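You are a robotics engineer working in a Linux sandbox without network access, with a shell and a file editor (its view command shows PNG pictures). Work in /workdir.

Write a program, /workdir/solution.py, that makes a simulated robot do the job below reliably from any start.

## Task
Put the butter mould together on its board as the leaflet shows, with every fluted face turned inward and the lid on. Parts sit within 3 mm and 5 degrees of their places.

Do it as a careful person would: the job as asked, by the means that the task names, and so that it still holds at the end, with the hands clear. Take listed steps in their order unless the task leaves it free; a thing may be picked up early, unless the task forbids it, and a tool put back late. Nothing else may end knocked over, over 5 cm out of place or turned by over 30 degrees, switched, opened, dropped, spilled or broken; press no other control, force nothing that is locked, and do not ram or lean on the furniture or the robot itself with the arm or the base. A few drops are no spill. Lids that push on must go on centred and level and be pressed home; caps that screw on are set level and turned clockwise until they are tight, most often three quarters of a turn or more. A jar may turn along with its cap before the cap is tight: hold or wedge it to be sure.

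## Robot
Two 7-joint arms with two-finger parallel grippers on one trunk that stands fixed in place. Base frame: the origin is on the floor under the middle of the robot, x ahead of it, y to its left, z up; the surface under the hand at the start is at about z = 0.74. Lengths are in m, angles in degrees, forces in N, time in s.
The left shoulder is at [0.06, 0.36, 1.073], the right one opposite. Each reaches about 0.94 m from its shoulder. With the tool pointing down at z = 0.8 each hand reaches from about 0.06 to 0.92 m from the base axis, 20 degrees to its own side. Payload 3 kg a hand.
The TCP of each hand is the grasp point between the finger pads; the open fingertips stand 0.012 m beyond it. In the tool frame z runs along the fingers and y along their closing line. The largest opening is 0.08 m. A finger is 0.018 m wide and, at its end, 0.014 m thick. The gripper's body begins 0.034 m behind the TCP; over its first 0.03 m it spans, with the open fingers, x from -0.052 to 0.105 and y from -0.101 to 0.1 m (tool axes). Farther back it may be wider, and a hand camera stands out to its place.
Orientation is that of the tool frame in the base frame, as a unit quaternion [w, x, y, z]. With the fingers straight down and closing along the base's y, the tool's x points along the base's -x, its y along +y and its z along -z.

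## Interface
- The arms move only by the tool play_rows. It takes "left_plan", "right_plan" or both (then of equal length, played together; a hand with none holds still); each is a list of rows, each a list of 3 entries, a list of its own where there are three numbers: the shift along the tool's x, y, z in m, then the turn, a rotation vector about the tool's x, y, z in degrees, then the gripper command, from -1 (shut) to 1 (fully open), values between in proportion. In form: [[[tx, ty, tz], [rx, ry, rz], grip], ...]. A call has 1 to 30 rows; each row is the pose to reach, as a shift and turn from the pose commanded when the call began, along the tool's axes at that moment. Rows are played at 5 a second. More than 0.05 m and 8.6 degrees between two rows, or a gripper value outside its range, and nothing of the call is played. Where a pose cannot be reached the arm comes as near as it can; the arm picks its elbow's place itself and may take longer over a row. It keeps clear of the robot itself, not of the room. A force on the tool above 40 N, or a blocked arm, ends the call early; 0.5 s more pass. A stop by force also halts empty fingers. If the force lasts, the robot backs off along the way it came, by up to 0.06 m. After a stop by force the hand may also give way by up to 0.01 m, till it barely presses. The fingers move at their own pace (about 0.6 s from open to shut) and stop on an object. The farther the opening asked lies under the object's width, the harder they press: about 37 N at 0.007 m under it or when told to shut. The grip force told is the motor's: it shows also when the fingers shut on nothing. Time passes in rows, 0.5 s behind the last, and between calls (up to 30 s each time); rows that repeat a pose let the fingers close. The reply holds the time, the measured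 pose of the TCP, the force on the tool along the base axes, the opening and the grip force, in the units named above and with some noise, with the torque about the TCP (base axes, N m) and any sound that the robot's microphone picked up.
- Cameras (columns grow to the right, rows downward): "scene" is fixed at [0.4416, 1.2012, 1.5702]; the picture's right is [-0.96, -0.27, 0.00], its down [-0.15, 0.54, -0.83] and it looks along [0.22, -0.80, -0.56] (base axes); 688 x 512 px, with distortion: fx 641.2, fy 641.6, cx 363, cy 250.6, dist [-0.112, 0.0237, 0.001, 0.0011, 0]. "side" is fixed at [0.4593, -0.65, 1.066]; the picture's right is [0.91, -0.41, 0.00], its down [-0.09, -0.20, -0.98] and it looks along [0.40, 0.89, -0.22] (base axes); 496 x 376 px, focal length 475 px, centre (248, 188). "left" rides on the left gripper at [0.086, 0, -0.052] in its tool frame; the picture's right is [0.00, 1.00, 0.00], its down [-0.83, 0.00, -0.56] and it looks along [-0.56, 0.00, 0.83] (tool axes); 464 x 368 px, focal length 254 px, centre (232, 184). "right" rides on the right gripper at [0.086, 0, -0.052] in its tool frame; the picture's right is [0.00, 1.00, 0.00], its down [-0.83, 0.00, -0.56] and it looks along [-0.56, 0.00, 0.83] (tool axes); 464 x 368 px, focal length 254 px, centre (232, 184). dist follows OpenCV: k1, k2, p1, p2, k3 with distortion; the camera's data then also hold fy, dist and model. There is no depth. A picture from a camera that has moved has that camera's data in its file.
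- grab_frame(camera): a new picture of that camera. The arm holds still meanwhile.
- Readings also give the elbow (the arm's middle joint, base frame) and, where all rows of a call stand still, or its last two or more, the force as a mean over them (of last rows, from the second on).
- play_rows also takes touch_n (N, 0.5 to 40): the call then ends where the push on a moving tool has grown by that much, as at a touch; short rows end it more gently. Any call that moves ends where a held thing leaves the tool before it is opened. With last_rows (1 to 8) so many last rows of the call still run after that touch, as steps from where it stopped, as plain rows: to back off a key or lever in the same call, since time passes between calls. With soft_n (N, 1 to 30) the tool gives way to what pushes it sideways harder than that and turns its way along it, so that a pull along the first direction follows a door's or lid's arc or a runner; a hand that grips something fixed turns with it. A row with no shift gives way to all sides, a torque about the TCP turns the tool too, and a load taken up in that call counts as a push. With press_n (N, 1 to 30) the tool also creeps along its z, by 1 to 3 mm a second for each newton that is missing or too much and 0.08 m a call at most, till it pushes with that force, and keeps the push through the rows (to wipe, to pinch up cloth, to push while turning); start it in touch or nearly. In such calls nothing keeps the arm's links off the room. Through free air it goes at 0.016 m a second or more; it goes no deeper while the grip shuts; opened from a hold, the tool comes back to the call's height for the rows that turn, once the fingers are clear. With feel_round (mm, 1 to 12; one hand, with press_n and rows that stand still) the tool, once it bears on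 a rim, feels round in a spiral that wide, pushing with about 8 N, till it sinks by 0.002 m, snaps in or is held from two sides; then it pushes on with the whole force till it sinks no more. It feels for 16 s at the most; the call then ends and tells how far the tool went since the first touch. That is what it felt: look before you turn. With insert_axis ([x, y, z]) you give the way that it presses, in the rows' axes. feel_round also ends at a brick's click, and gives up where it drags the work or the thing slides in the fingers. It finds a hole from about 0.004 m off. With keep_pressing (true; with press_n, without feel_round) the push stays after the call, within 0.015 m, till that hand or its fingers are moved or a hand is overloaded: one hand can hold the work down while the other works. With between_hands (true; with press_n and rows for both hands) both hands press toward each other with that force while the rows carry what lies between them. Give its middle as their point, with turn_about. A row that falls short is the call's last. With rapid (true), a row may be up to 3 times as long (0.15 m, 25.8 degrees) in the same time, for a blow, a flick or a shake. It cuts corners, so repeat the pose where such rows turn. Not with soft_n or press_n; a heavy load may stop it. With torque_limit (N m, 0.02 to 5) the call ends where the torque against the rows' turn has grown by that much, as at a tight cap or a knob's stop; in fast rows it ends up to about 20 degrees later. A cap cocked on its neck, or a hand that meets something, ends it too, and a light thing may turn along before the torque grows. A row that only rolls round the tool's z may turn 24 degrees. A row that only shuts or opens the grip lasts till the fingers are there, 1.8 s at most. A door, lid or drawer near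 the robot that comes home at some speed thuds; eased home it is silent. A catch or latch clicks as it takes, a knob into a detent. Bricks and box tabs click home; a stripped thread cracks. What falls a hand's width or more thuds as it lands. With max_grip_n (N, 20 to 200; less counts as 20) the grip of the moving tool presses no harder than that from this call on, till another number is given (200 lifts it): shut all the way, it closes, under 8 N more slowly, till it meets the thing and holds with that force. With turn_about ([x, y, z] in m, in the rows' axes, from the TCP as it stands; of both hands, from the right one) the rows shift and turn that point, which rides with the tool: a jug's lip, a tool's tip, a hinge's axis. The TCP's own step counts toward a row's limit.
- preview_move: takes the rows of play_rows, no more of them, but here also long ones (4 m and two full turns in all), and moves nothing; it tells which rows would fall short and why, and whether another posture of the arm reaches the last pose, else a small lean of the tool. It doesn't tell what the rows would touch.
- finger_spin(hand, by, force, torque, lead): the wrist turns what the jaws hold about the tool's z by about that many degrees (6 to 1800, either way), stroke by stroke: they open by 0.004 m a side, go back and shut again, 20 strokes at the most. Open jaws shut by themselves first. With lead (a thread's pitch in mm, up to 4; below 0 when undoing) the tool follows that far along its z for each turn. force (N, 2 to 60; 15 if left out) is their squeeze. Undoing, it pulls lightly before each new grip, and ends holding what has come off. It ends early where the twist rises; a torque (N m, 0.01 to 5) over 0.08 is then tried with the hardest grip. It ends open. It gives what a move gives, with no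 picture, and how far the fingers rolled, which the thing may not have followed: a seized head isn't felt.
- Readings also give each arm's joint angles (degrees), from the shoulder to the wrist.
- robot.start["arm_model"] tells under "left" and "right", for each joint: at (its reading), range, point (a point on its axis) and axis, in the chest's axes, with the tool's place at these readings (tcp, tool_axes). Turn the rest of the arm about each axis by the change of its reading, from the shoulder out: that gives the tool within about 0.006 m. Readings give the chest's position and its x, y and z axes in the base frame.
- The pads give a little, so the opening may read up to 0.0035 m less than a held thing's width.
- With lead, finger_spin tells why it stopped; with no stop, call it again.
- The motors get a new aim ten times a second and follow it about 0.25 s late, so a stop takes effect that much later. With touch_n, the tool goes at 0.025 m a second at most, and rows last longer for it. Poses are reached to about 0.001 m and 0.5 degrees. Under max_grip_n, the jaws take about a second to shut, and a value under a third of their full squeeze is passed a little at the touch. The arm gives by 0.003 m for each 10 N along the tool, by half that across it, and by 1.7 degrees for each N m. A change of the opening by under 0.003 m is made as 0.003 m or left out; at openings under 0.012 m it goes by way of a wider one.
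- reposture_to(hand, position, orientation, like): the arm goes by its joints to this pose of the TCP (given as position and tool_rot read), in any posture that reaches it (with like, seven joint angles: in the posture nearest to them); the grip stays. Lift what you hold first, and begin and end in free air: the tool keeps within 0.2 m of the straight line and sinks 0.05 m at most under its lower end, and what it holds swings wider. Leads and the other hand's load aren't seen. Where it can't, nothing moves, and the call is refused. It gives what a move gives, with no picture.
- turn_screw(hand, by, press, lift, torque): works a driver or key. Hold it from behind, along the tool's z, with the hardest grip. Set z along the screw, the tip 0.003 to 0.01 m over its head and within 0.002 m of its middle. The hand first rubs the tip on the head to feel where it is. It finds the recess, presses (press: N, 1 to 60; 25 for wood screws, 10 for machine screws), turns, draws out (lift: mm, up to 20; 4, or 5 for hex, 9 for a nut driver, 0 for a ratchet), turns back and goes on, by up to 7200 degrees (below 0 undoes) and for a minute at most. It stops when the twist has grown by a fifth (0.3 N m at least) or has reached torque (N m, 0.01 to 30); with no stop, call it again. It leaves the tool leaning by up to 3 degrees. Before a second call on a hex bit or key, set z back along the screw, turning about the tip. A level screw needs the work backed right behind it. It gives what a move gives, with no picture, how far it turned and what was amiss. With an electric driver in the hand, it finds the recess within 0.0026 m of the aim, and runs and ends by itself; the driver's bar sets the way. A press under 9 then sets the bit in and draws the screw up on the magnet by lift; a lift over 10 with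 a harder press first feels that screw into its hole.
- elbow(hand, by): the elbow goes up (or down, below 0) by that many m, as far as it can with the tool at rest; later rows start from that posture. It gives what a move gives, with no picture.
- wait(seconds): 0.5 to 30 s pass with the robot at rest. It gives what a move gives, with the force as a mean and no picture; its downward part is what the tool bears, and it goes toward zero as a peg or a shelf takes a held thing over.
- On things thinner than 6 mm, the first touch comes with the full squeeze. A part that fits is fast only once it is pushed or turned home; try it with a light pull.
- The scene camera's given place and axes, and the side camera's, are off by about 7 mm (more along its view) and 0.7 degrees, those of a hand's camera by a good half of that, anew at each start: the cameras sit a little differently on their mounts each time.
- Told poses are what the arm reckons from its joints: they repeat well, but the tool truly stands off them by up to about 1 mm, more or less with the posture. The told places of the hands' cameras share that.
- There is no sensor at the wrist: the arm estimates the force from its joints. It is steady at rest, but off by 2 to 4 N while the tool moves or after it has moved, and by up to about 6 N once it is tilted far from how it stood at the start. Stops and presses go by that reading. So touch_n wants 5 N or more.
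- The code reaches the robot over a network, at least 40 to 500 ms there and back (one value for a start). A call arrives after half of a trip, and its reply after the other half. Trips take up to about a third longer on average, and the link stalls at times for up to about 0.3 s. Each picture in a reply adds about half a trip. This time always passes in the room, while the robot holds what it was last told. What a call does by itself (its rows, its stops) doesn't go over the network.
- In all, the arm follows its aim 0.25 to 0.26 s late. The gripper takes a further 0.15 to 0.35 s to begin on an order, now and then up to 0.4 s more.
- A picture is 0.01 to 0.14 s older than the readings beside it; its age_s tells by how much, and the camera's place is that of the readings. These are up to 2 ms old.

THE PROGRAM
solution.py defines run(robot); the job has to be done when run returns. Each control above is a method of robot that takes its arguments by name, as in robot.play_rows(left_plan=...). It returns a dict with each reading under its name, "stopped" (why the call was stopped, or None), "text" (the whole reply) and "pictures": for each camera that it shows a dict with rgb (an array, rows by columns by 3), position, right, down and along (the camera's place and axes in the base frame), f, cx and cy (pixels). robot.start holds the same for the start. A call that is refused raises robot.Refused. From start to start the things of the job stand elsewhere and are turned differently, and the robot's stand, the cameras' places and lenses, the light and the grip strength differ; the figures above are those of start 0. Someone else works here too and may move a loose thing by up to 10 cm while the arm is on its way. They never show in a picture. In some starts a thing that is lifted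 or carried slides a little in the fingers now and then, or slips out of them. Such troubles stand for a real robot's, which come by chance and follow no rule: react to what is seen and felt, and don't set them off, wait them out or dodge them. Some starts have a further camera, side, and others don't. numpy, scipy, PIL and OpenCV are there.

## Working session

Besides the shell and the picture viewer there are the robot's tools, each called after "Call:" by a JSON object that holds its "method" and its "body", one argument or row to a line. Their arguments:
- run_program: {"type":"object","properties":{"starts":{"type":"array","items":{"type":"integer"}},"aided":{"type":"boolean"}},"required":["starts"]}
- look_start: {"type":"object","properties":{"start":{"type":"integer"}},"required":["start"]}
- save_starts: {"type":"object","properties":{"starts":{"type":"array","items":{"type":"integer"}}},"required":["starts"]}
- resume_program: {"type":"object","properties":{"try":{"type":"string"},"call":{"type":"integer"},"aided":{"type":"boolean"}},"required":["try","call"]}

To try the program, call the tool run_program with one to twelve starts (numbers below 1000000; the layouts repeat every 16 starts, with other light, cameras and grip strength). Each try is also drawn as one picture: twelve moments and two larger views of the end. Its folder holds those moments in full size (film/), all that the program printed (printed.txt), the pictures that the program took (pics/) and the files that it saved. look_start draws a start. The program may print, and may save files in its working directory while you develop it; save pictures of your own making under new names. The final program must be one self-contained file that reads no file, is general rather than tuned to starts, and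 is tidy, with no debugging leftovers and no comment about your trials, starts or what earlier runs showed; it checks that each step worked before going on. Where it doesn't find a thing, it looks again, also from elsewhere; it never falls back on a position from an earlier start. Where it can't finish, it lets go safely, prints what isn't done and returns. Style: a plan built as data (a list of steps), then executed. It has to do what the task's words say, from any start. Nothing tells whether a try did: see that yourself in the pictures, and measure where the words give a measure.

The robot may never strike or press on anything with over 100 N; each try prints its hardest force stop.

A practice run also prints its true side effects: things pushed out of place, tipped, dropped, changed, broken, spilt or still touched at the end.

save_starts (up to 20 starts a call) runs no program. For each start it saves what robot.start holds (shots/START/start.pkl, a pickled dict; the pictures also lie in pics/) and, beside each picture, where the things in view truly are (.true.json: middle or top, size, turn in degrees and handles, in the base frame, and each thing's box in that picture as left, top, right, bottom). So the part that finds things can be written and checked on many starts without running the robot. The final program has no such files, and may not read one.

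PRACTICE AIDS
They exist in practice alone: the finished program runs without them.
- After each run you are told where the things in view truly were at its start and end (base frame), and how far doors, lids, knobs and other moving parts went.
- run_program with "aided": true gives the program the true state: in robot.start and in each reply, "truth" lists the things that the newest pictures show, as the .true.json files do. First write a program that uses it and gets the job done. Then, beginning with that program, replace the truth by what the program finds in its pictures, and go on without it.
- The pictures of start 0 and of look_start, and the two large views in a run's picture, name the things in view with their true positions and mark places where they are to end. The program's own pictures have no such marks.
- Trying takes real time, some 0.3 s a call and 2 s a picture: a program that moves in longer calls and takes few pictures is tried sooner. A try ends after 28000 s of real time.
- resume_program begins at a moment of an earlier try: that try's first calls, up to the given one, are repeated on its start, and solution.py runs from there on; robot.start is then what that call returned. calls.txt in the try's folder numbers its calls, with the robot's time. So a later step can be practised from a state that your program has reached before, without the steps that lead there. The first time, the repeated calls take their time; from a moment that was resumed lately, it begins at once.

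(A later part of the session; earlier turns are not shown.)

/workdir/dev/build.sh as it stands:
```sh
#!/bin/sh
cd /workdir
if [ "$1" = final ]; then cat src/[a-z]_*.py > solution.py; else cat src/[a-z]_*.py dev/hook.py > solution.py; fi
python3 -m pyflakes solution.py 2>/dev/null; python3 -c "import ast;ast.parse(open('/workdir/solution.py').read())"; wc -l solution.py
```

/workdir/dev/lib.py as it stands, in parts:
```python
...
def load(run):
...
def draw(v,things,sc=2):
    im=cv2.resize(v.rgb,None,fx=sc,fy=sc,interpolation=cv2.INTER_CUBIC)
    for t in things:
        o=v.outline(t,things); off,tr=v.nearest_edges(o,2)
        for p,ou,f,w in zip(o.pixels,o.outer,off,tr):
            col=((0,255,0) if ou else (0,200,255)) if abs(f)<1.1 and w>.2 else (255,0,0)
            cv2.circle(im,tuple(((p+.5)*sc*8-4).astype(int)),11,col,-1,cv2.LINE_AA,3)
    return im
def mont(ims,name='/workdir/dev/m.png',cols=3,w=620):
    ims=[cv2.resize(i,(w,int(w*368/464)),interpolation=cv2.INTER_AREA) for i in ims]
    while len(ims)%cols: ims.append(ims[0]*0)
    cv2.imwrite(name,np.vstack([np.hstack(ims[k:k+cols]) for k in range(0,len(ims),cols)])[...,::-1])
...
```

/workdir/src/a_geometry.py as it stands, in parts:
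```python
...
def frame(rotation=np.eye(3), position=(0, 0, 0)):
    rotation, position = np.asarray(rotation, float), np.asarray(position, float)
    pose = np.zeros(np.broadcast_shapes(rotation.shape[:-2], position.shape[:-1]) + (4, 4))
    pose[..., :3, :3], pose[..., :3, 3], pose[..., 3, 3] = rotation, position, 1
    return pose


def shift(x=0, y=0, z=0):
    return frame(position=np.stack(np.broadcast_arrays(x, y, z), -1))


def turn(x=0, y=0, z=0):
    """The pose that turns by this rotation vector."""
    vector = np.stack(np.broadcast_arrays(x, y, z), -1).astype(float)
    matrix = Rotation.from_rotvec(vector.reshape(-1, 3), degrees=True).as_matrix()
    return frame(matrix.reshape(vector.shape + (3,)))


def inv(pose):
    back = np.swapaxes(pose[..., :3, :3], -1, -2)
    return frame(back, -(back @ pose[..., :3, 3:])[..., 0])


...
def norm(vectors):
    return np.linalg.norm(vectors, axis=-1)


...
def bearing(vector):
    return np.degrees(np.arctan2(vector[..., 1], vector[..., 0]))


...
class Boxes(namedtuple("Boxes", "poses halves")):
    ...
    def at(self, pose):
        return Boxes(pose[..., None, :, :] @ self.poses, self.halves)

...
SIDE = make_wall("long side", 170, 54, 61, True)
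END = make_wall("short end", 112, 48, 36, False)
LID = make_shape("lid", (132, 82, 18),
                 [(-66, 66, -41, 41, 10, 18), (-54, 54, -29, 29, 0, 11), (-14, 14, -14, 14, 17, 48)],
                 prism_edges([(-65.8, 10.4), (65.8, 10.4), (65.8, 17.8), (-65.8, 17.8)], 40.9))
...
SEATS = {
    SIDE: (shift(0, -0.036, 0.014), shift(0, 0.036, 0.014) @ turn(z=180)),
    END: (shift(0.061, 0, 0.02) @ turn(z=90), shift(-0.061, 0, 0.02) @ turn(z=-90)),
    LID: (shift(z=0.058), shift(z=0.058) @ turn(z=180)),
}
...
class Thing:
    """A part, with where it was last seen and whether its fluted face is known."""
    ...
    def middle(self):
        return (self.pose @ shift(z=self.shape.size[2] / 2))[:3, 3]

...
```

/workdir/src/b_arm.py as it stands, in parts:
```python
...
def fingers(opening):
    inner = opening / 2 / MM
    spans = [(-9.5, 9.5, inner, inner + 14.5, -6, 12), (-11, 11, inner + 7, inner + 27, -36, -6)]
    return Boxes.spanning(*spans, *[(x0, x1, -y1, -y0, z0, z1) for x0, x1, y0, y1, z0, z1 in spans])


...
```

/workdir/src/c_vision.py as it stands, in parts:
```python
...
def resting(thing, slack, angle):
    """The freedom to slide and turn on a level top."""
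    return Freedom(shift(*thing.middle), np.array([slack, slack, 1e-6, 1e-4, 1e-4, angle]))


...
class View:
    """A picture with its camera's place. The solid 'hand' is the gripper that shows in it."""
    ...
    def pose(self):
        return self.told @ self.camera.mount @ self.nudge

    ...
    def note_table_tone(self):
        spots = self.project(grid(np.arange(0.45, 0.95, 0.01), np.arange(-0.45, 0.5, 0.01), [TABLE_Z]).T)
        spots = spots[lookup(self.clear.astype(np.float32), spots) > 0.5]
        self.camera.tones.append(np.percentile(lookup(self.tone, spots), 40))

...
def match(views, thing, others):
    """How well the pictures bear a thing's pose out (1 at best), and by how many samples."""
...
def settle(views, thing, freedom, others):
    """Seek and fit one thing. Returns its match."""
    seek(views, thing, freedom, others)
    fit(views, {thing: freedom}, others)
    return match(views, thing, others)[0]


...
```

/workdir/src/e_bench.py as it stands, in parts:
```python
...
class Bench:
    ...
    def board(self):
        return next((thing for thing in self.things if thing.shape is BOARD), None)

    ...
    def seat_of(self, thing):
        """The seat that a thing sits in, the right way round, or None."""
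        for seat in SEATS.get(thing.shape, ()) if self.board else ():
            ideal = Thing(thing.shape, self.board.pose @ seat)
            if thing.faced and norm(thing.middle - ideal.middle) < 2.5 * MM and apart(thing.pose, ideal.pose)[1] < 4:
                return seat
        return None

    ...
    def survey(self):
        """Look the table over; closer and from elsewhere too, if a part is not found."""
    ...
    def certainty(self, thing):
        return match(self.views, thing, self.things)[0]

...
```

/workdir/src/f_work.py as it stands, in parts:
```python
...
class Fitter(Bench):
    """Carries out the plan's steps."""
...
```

```bash
cd /workdir; cat > dev/score.py <<'E'
import sys,numpy as np
# rows: start, then x y z yaw of board, side, side, end, end, lid
for line in sys.stdin:
    v=np.array(line.split(),float); P=v[1:].reshape(6,4); b=P[0]; a=np.radians(b[3])
    R=np.array([[np.cos(a),np.sin(a)],[-np.sin(a),np.cos(a)]]); out=[]
    for i,p in enumerate(P[1:]):
        l=R@(p[:2]-b[:2]); yaw=p[3]-b[3]
        if i<2: s=np.sign(l[1]); want=(0,s*.036,.781); wy=0 if s>0 else 180
        elif i<4: s=np.sign(l[0]); want=(s*.061,0,.784); wy=-90*s
        else: want=(0,0,.822); wy=0
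        e=abs((yaw-wy+180)%360-180); e=min(e,180-e) if i==4 else e
        out.append((np.linalg.norm(np.r_[l,p[2]]-want)*1e3,e))
    out=np.array(out); print(int(v[0]),'OK' if (out.max(0)<(3,5)).all() else 'BAD',out[:,0].round(1),out[:,1].max())
E
python3 dev/score.py <<'E'
108 .807 -.059 .75 -51 .836 -.037 .781 -51 .779 -.082 .781 129 .769 -.012 .784 39 .845 -.107 .784 -141 .808 -.06 .822 129
109 .585 -.113 .75 77 .621 -.122 .781 -103 .55 -.105 .781 77 .6 -.054 .784 -13 .571 -.173 .784 167 .585 -.113 .822 -104
110 .601 .037 .75 -54 .63 .058 .781 -54 .571 .016 .781 126 .636 -.012 .784 -144 .565 .086 .784 36 .601 .038 .822 126
111 .652 -.028 .75 -11 .659 .007 .781 -11 .645 -.064 .781 169 .712 -.04 .784 -101 .592 -.017 .784 79 .652 -.028 .822 -11
112 .729 .196 .75 -179 .73 .16 .781 -179 .729 .232 .781 1 .669 .195 .784 91 .791 .197 .784 -89 .729 .196 .822 1
113 .788 -.039 .75 70 .822 -.052 .781 -110 .754 -.027 .781 70 .81 .018 .784 -20 .767 -.097 .784 160 .788 -.04 .822 70
114 .75 .021 .75 167 .757 .057 .781 -13 .741 -.013 .781 167 .809 .009 .784 -103 .69 .035 .784 77 .749 .022 .822 -13
115 .729 -.035 .75 162 .74 -.001 .781 -18 .717 -.069 .781 162 .787 -.054 .784 -108 .671 -.016 .784 72 .729 -.035 .822 -18
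116 .709 .143 .75 -135 .735 .118 .781 -135 .683 .169 .781 45 .666 .1 .784 135 .752 .186 .784 -45 .709 .143 .822 45
117 .707 .062 .75 -175 .711 .026 .781 -176 .705 .097 .781 4 .647 .057 .784 95 .769 .066 .784 -85 .709 .062 .822 -176
118 .723 .13 .75 92 .76 .131 .781 -88 .687 .129 .781 92 .726 .069 .784 -178 .721 .191 .784 2 .725 .13 .822 92
119 .538 .027 .75 45 .564 .002 .781 -135 .512 .053 .781 45 .495 -.015 .784 135 .581 .071 .784 -45 .538 .028 .822 46
E
```

```text
108 OK [1.2 0.3 0.6 0.7 1.4] 0.0
109 OK [1.3 0.1 1.4 0.6 0. ] 1.0
110 OK [0.2 0.9 0.9 0.4 1. ] 0.0
111 OK [0.4 0.7 0.4 0.7 0. ] 0.0
112 OK [0.4 0.6 1.  1.  0. ] 0.0
113 OK [0.7 0.4 1.2 0.7 1. ] 0.0
114 OK [1.4 1.4 1.8 0.6 1.4] 0.0
115 OK [0.3 0.9 0.2 0.2 0. ] 0.0
116 OK [0.7 0.8 0.2 0.2 0. ] 0.0
117 OK [0.9 1.4 0.8 1.8 2. ] 1.0
118 OK [1.1 0.3 0.9 0.1 2. ] 0.0
119 OK [0.7 0.8 1.1 0.9 1. ] 1.0
```

View /workdir/runs/030_start112/film.png

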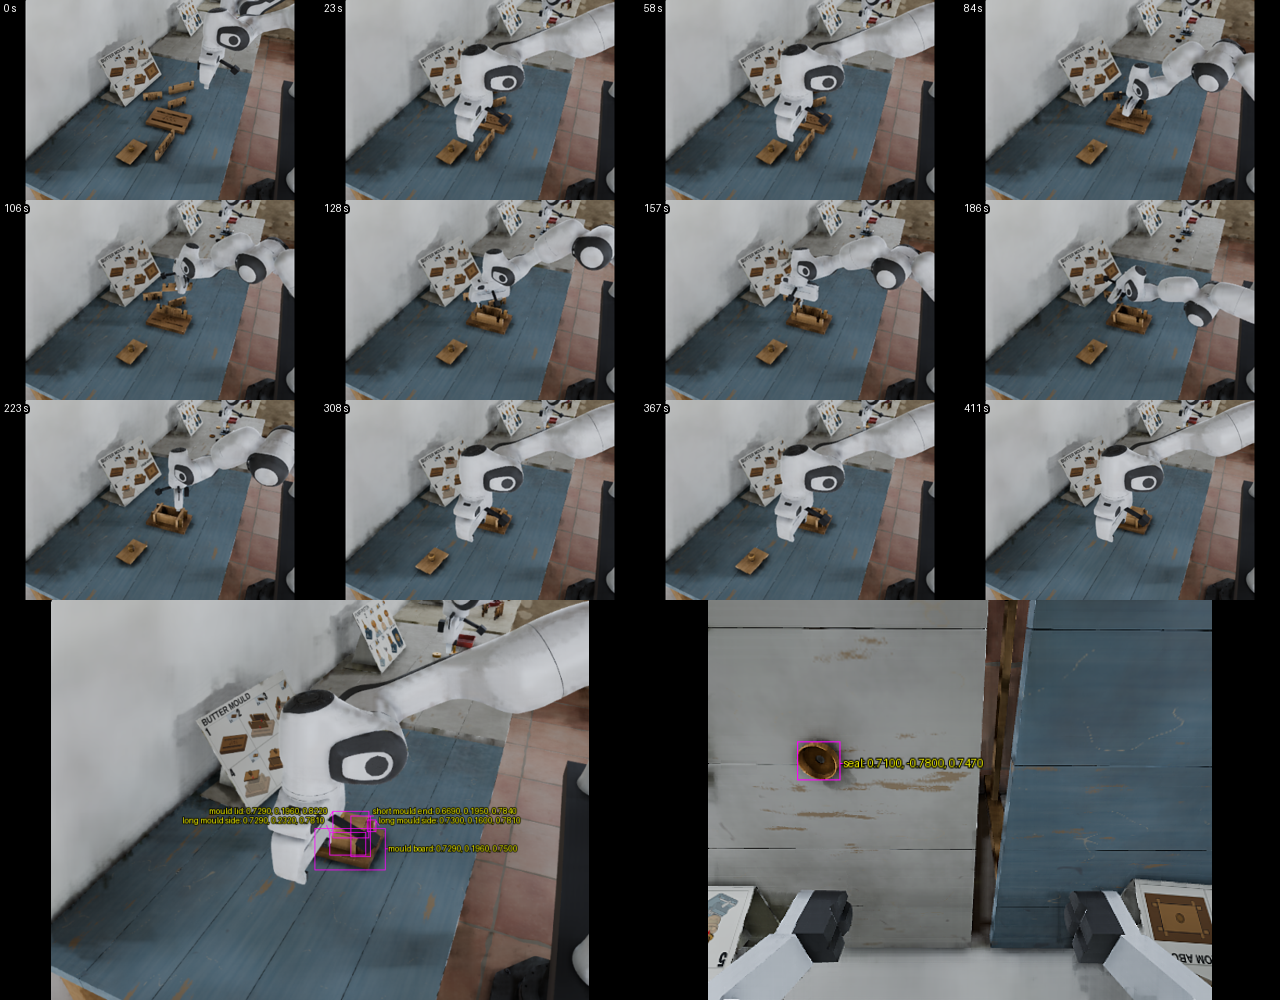

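```bash
cd /workdir; sed -n '95,165p' runs/030_start112/calls.txt | cut -c1-170; ls runs/030_start112/pics | tail -40 | tr '\n' ' '
```

```text
95 223.8 s play_rows
96 223.9 s grab_frame
97 229.5 s play_rows
98 233.6 s play_rows
99 233.7 s grab_frame
100 235.6 s play_rows
101 237.4 s play_rows
102 242.8 s play_rows
103 244.0 s play_rows
104 244.1 s grab_frame
105 248.6 s play_rows
106 248.7 s grab_frame
107 253.7 s play_rows
108 255.1 s play_rows
109 255.2 s grab_frame
110 259.8 s play_rows
111 263.0 s play_rows
112 263.1 s grab_frame
113 267.5 s play_rows
114 267.6 s grab_frame
115 272.7 s play_rows
116 274.0 s play_rows
117 274.1 s grab_frame
118 308.5 s play_rows
119 313.5 s play_rows
120 313.6 s grab_frame
121 315.2 s play_rows
122 317.8 s play_rows
123 319.6 s play_rows
124 321.4 s play_rows
125 325.4 s play_rows
126 325.5 s grab_frame
127 329.9 s play_rows
128 330.0 s grab_frame
129 335.0 s play_rows
130 336.4 s play_rows
131 336.5 s grab_frame
132 341.2 s play_rows
133 344.4 s play_rows
134 344.4 s grab_frame
135 348.9 s play_rows
136 349.0 s grab_frame
137 354.1 s play_rows
138 355.5 s play_rows
139 355.6 s grab_frame
140 366.9 s play_rows
141 372.3 s play_rows
142 374.5 s play_rows
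143 374.6 s grab_frame
144 379.0 s play_rows
145 379.1 s grab_frame
146 381.0 s play_rows
147 382.1 s play_rows
148 385.6 s play_rows
149 385.7 s grab_frame
150 388.5 s play_rows
151 388.7 s grab_frame
152 390.5 s play_rows
153 390.6 s grab_frame
154 392.4 s play_rows
155 392.5 s grab_frame
156 393.9 s play_rows
157 395.7 s play_rows
158 397.9 s play_rows
159 399.6 s play_rows
160 405.3 s play_rows
161 406.6 s play_rows
162 406.7 s grab_frame
163 411.0 s play_rows
130_left.json 130_left.png 133_left.json 133_left.png 136_left.json 136_left.png 140_right.json 140_right.png 142_right.json 142_right.png 145_right.json 145_right.png 149_left.json 149_left.png 156_left.json 156_left.png 158_left.json 158_left.png 161_left.json 161_left.png 165_right.json 165_right.png 167_right.json 167_right.png 170_right.json 170_right.png 175_left.json 175_left.png 177_left.json 177_left.png 181_left.json 181_left.png 184_left.json 184_left.png 186_left.json 186_left.png 188_left.json 188_left.png 195_left.json 195_left.png 
```

```bash
cd /workdir; ls runs/030_start112/pics/*.png | xargs -n1 basename | tr '\n' ' '; python3 - <<'E'
import cv2,numpy as np,json
d='/workdir/runs/030_start112/pics/'
n=['136_left','149_left','156_left','158_left','175_left','177_left']
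ims=[cv2.imread(d+k+'.png') for k in n]
for k in n: print(k,json.load(open(d+k+'.json')).get('position'))
cv2.imwrite('/workdir/dev/m.png',np.vstack([np.hstack(ims[:3]),np.hstack(ims[3:])]))
E
```

```text
000_left.png 000_right.png 000_scene.png 000_side.png 004_left.png 006_left.png 010_left.png 014_right.png 017_right.png 021_right.png 027_left.png 030_left.png 034_left.png 037_left.png 045_left.png 047_left.png 050_left.png 055_left.png 057_left.png 060_left.png 069_left.png 073_left.png 076_left.png 080_left.png 082_left.png 085_left.png 092_left.png 096_left.png 098_left.png 103_left.png 106_left.png 108_left.png 110_left.png 121_left.png 124_left.png 130_left.png 133_left.png 136_left.png 140_right.png 142_right.png 145_right.png 149_left.png 156_left.png 158_left.png 161_left.png 165_right.png 167_right.png 170_right.png 175_left.png 177_left.png 181_left.png 184_left.png 186_left.png 188_left.png 195_left.png 136_left [0.5899, 0.0795, 1.1131]
149_left [0.6446, 0.1851, 0.972]
156_left [0.6452, 0.4642, 1.1125]
158_left [0.8289, 0.3158, 1.1056]
175_left [0.9053, 0.5728, 0.9189]
177_left [0.9223, 0.579, 0.8511]
```

View /workdir/dev/m.png

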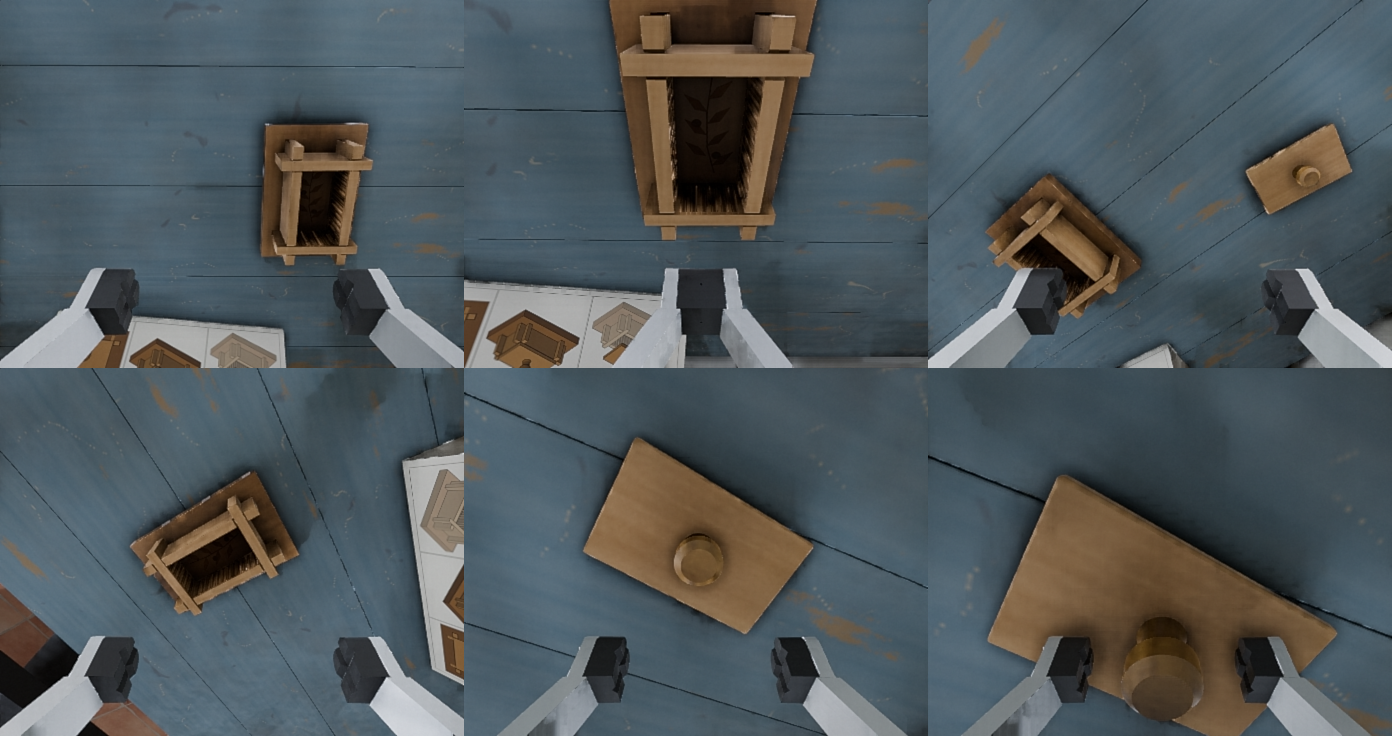

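```bash
cd /workdir; dev/build.sh
```

```text
1647 solution.py
```

Call:
{"method": "run_program", "body": {
  "starts": [112],
  "aided": true
}}

```text
start 112: the program ran to its end; ended at 264 s after 121 calls; force stops 0; side effects: none; picture: runs/031_start112/film.png
truly, at the start (base frame, m): mould board middle [0.73, 0.197, 0.75], turned -179.0 degrees; long mould side middle [0.674, 0.385, 0.767], turned -95.0 degrees; long mould side middle [0.768, -0.098, 0.767], turned 47.0 degrees; short mould end middle [0.897, 0.047, 0.764], turned -149.0 degrees; short mould end middle [0.74, 0.055, 0.764], turned -130.0 degrees; mould lid middle [0.804, 0.472, 0.764], turned -99.0 degrees
truly, at the end (base frame, m): mould board middle [0.73, 0.198, 0.75], turned -179.0 degrees; long mould side middle [0.731, 0.162, 0.781], turned -179.0 degrees; long mould side middle [0.73, 0.234, 0.781], turned 1.0 degrees; short mould end middle [0.669, 0.197, 0.784], turned 91.0 degrees; short mould end middle [0.791, 0.198, 0.784], turned -89.0 degrees; mould lid middle [0.73, 0.198, 0.822], turned -179.0 degrees; seal middle [0.71, -0.78, 0.747], turned -90.0 degrees
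[17]L:long/up/0 [35]L:long/up/4 [54]L:short/up/0 [74]L:short/up/16 [100]L:lid/up/0 
RESULT OK [1.1 0. ]
```

```bash
cd /workdir; cat runs/030_start112/pics/124_left.json; cat > dev/t112.py <<'E'
import sys; sys.path.insert(0,'/workdir/dev')
from lib import *
log,S=pickle.load(open('/workdir/runs/031_start112/log.pkl','rb'))
class R: start=log[0][2]
F=Fitter(R); A={a.name:a for a in F.arms}
CT=frame(np.array([(0,1,0),(-.8265,0,-.563),(-.563,0,.8265)]).T,(0.086,0,-0.052))
def view(name,w=0.08,d='/workdir/runs/030_start112/pics/'):
    p=json.load(open(d+name+'.json')); p['rgb']=cv2.imread(d+name+'.png')[...,::-1].copy()
    tool=frame(np.stack([p['right'],p['down'],p['along']],1),p['position'])@inv(CT)
    v=View(A[name[4:]].camera,p,fingers(w).at(tool)); v.rgb=p['rgb']; return v
queue=[]
def sweep(poses):
    for n in queue.pop(0): F.views.append(view(n)); F.views[-1].note_table_tone()
F.sweep=sweep; F.look_at=lambda *a:print('look_at',a)
def show():
    for t in F.things: print('  ',t.shape.name,t.middle,round(bearing(t.pose[:3,0])),t.pose[2,2].round(2),round(F.certainty(t),2),F.seat_of(t) is not None)
queue.append('004_left 006_left 010_left 014_right 017_right 021_right'.split()); F.survey(); show()
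seats={SIDE:list(SEATS[SIDE]),END:list(SEATS[END])}
F.board.pose=shift(.729,.196,.74)@turn(z=1)
for t in F.things:
    if t.shape in seats: t.pose=F.board.pose@seats[t.shape].pop(); t.faced=True
_r=F.rating
def rating(g,k):
    r=_r(g,k)
    if g.shape is LID: print('   rate',g.middle,g.pose[2,2].round(2),round(r,2),np.round(match(F.views,g,k),2),round(cv2.pointPolygonTest(F.table_top,g.middle[:2].tolist(),True),3))
    return r
F.rating=rating
F.surprises=[view('124_left',.058)]
queue.append('130_left 133_left 136_left 140_right 142_right 145_right'.split())
queue.append([])
try: F.survey()
except Trouble as e: print(e)
show()
mont([draw(v,F.things) for v in F.views[:6]])
E
OMP_NUM_THREADS=1 python3 dev/t112.py | cut -c1-120 | head -70
```

```text
{"position": [0.7921, 0.3858, 0.8995], "right": [-0.9874, 0.1582, 0.0], "down": [0.1303, 0.8132, 0.5673], "along": [0.0898, 0.5602, -0.8235], "f": 254.0, "cx": 232.0, "cy": 184.0, "age_s": 0.031}   board [0.731 0.197 0.75 ] 1 1.0 0.96 False
   lid [0.805 0.473 0.749] 81 1.0 0.98 False
   long side [ 0.769 -0.098  0.767] 47 1.0 0.99 False
   long side [0.675 0.386 0.767] 85 1.0 0.96 False
   short end [0.741 0.055 0.764] 50 1.0 0.95 False
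   short end [0.897 0.047 0.764] 31 1.0 0.96 False
   rate [0.805 0.473 0.749] 1.0 -1.35 [ -1.4 236. ] 0.225
   rate [0.858 0.554 0.749] 1.0 0.15 [  0.1 165. ] 0.143
   rate [0.838 0.525 0.749] 1.0 -0.22 [ -0.27 186.  ] 0.172
   rate [ 0.328 -0.233  0.749] 1.0 0 [ 0.65 55.  ] -0.053
   rate [0.73  0.197 0.807] 1.0 0.26 [  0.26 350.  ] 0.35
   rate [0.73  0.197 0.807] 1.0 0.26 [  0.26 350.  ] 0.35
   rate [0.81  0.527 0.813] 0.11 0.25 [  0.25 128.  ] 0.17
   rate [0.817 0.527 0.815] -0.08 0.26 [  0.27 134.  ] 0.171
   rate [0.809 0.528 0.811] 0.08 0.38 [  0.38 109.  ] 0.17
   rate [0.819 0.527 0.812] -0.07 0.33 [  0.33 129.  ] 0.17
   rate [0.813 0.528 0.806] 0.08 0.32 [  0.37 110.  ] 0.17
   rate [0.822 0.528 0.806] -0.07 0.3 [  0.35 133.  ] 0.17
   rate [0.806 0.527 0.819] 0.11 0.12 [  0.24 126.  ] 0.171
   rate [0.816 0.526 0.821] -0.11 0.16 [  0.28 132.  ] 0.171
   rate [0.836 0.527 0.809] -0.51 -0.14 [-0.05 79.  ] 0.17
   rate [0.825 0.527 0.803] 0.47 -0.14 [-0.12 91.  ] 0.171
   rate [0.818 0.53  0.807] 0.33 -0.08 [-0.07 89.  ] 0.168
   rate [0.827 0.53  0.81 ] -0.32 -0.07 [ -0.06 112.  ] 0.168
   rate [0.82  0.531 0.803] 0.38 -0.07 [-0.07 87.  ] 0.166
   rate [0.829 0.531 0.807] -0.37 -0.07 [ -0.07 109.  ] 0.166
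   rate [0.824 0.532 0.802] 0.46 0.02 [ 0.02 85.  ] 0.166
   rate [0.835 0.531 0.808] -0.51 -0.06 [-0. 88.] 0.166
   rate [0.731 0.191 0.787] 0.9 0.49 [  0.69 118.  ] 0.351
   rate [0.731 0.186 0.796] -0.9 0.49 [  0.69 120.  ] 0.351
   rate [0.723 0.191 0.788] 0.89 0.23 [  0.54 161.  ] 0.343
   rate [0.723 0.186 0.797] -0.88 0.29 [  0.6 203. ] 0.343
   rate [0.731 0.191 0.786] 0.91 0.54 [  0.75 118.  ] 0.351
   rate [0.731 0.187 0.796] -0.91 0.55 [  0.75 115.  ] 0.351
   rate [0.723 0.187 0.796] -0.91 0.37 [  0.68 154.  ] 0.343
   rate [0.722 0.191 0.786] 0.91 0.37 [  0.68 153.  ] 0.342
   rate [0.719 0.191 0.786] 0.9 0.04 [  0.44 171.  ] 0.339
   rate [0.718 0.187 0.795] -0.9 0.03 [  0.44 174.  ] 0.338
   rate [0.735 0.188 0.767] 0.99 -0.03 [ 0.33 74.  ] 0.355
   rate [0.734 0.187 0.778] -0.99 -0.07 [ 0.32 77.  ] 0.354
   rate [0.731 0.19  0.789] 0.89 0.63 [  0.81 166.  ] 0.351
   rate [0.731 0.186 0.798] -0.89 0.6 [  0.78 172.  ] 0.351
   rate [0.735 0.191 0.788] 0.89 0.33 [  0.6 160. ] 0.355
   rate [0.735 0.186 0.797] -0.89 0.33 [  0.59 154.  ] 0.355
   rate [0.731 0.186 0.798] -0.89 0.61 [  0.78 145.  ] 0.351
   rate [0.858 0.554 0.749] 1.0 0.15 [  0.1 165. ] 0.143
   rate [0.838 0.525 0.749] 1.0 -0.22 [ -0.27 186.  ] 0.172
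   rate [ 0.328 -0.233  0.749] 1.0 0 [ 0.65 55.  ] -0.053
   rate [0.73  0.197 0.807] 1.0 0.32 [  0.32 195.  ] 0.35
   rate [0.73  0.197 0.807] 1.0 0.32 [  0.32 195.  ] 0.35
   rate [0.731 0.191 0.788] 0.9 0.46 [  0.66 119.  ] 0.351
   rate [0.731 0.186 0.797] -0.9 0.47 [  0.68 119.  ] 0.351
   rate [0.723 0.191 0.788] 0.88 0.31 [  0.63 184.  ] 0.343
   rate [0.723 0.186 0.797] -0.89 0.3 [  0.62 182.  ] 0.343
   rate [0.722 0.191 0.786] 0.91 0.35 [  0.68 154.  ] 0.342
   rate [0.723 0.187 0.796] -0.91 0.33 [  0.66 154.  ] 0.343
   rate [0.718 0.191 0.787] 0.89 0.06 [  0.48 190.  ] 0.338
   rate [0.718 0.187 0.795] -0.9 0.05 [  0.46 178.  ] 0.338
   rate [0.732 0.191 0.788] 0.89 0.56 [  0.76 144.  ] 0.352
   rate [0.732 0.186 0.797] -0.89 0.5 [  0.69 122.  ] 0.352
   rate [0.733 0.19  0.786] 0.81 0.12 [  0.39 173.  ] 0.353
   rate [0.733 0.184 0.794] -0.81 0.11 [  0.39 174.  ] 0.353
   rate [0.73  0.182 0.793] 0.91 0.11 [  0.32 213.  ] 0.35
   rate [0.73  0.178 0.802] -0.91 -0.01 [  0.29 217.  ] 0.35
   rate [0.735 0.191 0.789] 0.88 0.3 [  0.54 187.  ] 0.355
   rate [0.735 0.186 0.797] -0.89 0.32 [  0.57 147.  ] 0.355
   board [0.73  0.197 0.75 ] 1 1.0 0.88 False
   lid [0.731 0.186 0.798] -179 -0.89 0.78 False
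   long side [0.73  0.233 0.782] -179 1.0 0.96 True
   long side [0.731 0.161 0.782] 1 1.0 0.94 True
```

View /workdir/dev/m.png

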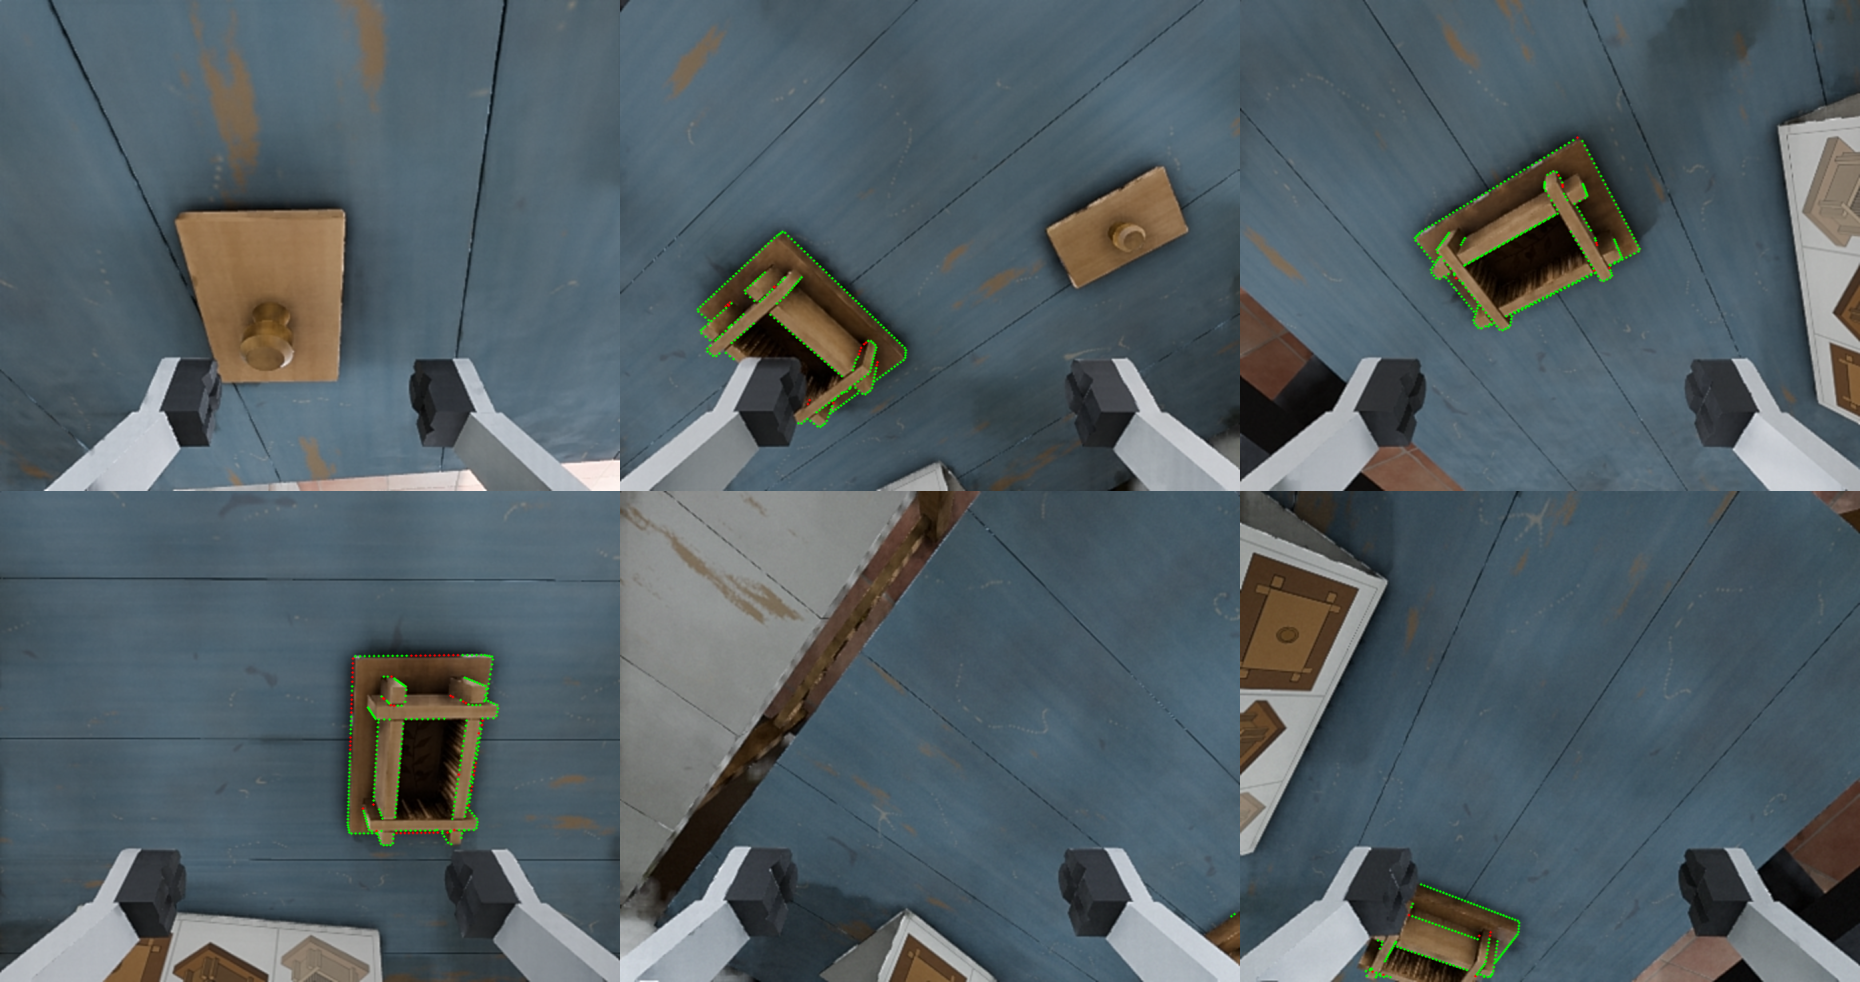

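```bash
cd /workdir; cat > dev/t112b.py <<'E'
exec(open('/workdir/dev/t112.py').read().split("seats={SIDE")[0])
for n,w in (('124_left',.058),('130_left',.08),('156_left',.08),('175_left',.058)):
    v=view(n,w); best=[]
    for x,y,yaw in [(.805,.473,81),(.83,.51,81),(.858,.554,81),(.858,.554,95),(.858,.554,70),(.82,.5,81)]:
        t=Thing(LID,shift(x,y,.74)@turn(z=yaw)); q=settle([v],t,resting(t,.015,6),[]); best.append((round(q,2),t.middle.round(3).tolist(),round(bearing(t.pose[:3,0]))))
    print(n,max(best))
E
OMP_NUM_THREADS=1 python3 dev/t112b.py | tail -4
```

```text
124_left (np.float64(0.99), [0.838, 0.525, 0.749], 82)
130_left (np.float64(0.98), [0.858, 0.554, 0.749], 82)
156_left (np.float64(0.96), [0.858, 0.554, 0.749], 82)
175_left (np.float64(1.0), [0.858, 0.554, 0.749], 82)
```

```bash
cd /workdir; grep -o "DRAG:lid[^ ]*" runs/*/printed.txt | head -20; cat dev/t_cases.py; grep -n "surprises" src/*.py dev/*.py | cut -c1-160
```

```text
runs/019_start67/printed.txt:DRAG:lid/up~41@37
runs/019_start67/printed.txt:DRAG:lid/up~42@34
runs/019_start67/printed.txt:DRAG:lid/up~43@34
runs/019_start67/printed.txt:DRAG:lid/up~43@34
runs/019_start67/printed.txt:DRAG:lid/up~43@34
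runs/019_start67/printed.txt:DRAG:lid/up~43@34
runs/019_start67/printed.txt:DRAG:lid/up~43@34
runs/019_start67/printed.txt:DRAG:lid/up~43@34
runs/019_start67/printed.txt:DRAG:lid/up~43@34
runs/019_start67/printed.txt:DRAG:lid/up~43@34
runs/019_start67/printed.txt:DRAG:lid/up~44@35
runs/019_start67/printed.txt:DRAG:lid/up~44@35
runs/020_start67/printed.txt:DRAG:lid/up~41@37
exec(open('/workdir/dev/lib.py').read())
from scipy.optimize import linear_sum_assignment
def setup(f):
    s,pics,T=pickle.load(open(f,'rb')); C={h:Camera() for h in HANDS}
    for h in HANDS: C[h].mount=s['mounts'][h]; C[h].tones=list(s['tones'][h])
    V=[]
    for c,p,w,pose in pics: v=View(C[c],p,fingers(w).at(pose)); v.rgb=p['rgb']; V.append(v)
    B=Bench.__new__(Bench); B.things=[Thing(BYNAME[n],p,f) for n,p,f in s['things']]; B.leaflet=[Boxes(*l) for l in s['leaflet']]; B.arms=[]; B.surprises=[]; B.views=[]
    return B,V,T
def centre(t): return (t.pose@shift(z=.024))[:3,3] if t.shape is LID else t.middle
def errors(B,T):
    D=np.array([[norm(centre(t)-x['centre'])+9*(NAMES[x['name']] is not t.shape) for x in T] for t in B.things])
    i,j=linear_sum_assignment(np.minimum(D,.05)+(D>5)); return D[i,j]*1e3
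class Short(Exception): pass
def trial(f):
    B,V,T=setup(f); e0=errors(B,T); parts=[V[:6],V[6:]]; rounds=[]
    def sweep(p):
        more=parts.pop(0)
        if not more: raise Short
        B.views+=more; rounds.append(1)
    B.sweep=sweep; B.look_at=lambda *a:None; t0=time.time(); how='sure'
    try: B.survey()
    except Short: how='more'
    except Trouble: how='unsure'
    e=errors(B,T); return B,V,T,e0,e,how,len(rounds),time.time()-t0
if __name__=='__main__':
    files=sorted(glob.glob('/tmp/cases/*.pkl')); k,n=map(int,sys.argv[1:3]); pat=sys.argv[3:]
    files=[f for f in files if not pat or any(p in f for p in pat)][k::n]; tally={}; tt=0
    for f in files:
        NOISE=np.random.default_rng(int(os.environ.get('SEED',0)))
        B,V,T,e0,e,how,r,dt=trial(f); key=(how,'ok' if e.max()<4 else 'BAD'); tally[key]=tally.get(key,0)+1; tt+=dt
        if key!=('sure','ok'): print(os.path.basename(f)[:-4],*key,r,[f'{t.shape.name[:5]} {a:.0f}>{b:.0f} c{B.certainty(t):.2f}' for t,a,b in zip(B.things,e0,e) if b>4 or B.certainty(t)<.66],flush=True)
    print(tally,round(tt))
src/e_bench.py:18:        self.views, self.surprises = [], []  # the last survey's pictures, and later ones that belied it
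src/e_bench.py:75:        self.views, self.surprises = self.surprises, []
src/f_work.py:165:            self.surprises = views
dev/final_v1.py:1110:        self.views, self.surprises = [], []  # the last survey's pictures, and later ones that belied it
dev/final_v1.py:1167:        self.views, self.surprises = self.surprises, []
dev/final_v1.py:1472:            self.surprises = views
dev/t112.py:28:F.surprises=[view('124_left',.058)]
dev/t_cases.py:8:    B=Bench.__new__(Bench); B.things=[Thing(BYNAME[n],p,f) for n,p,f in s['things']]; B.leaflet=[Boxes(*l) for l in s['leaflet']]; B.arms=[]; B
```

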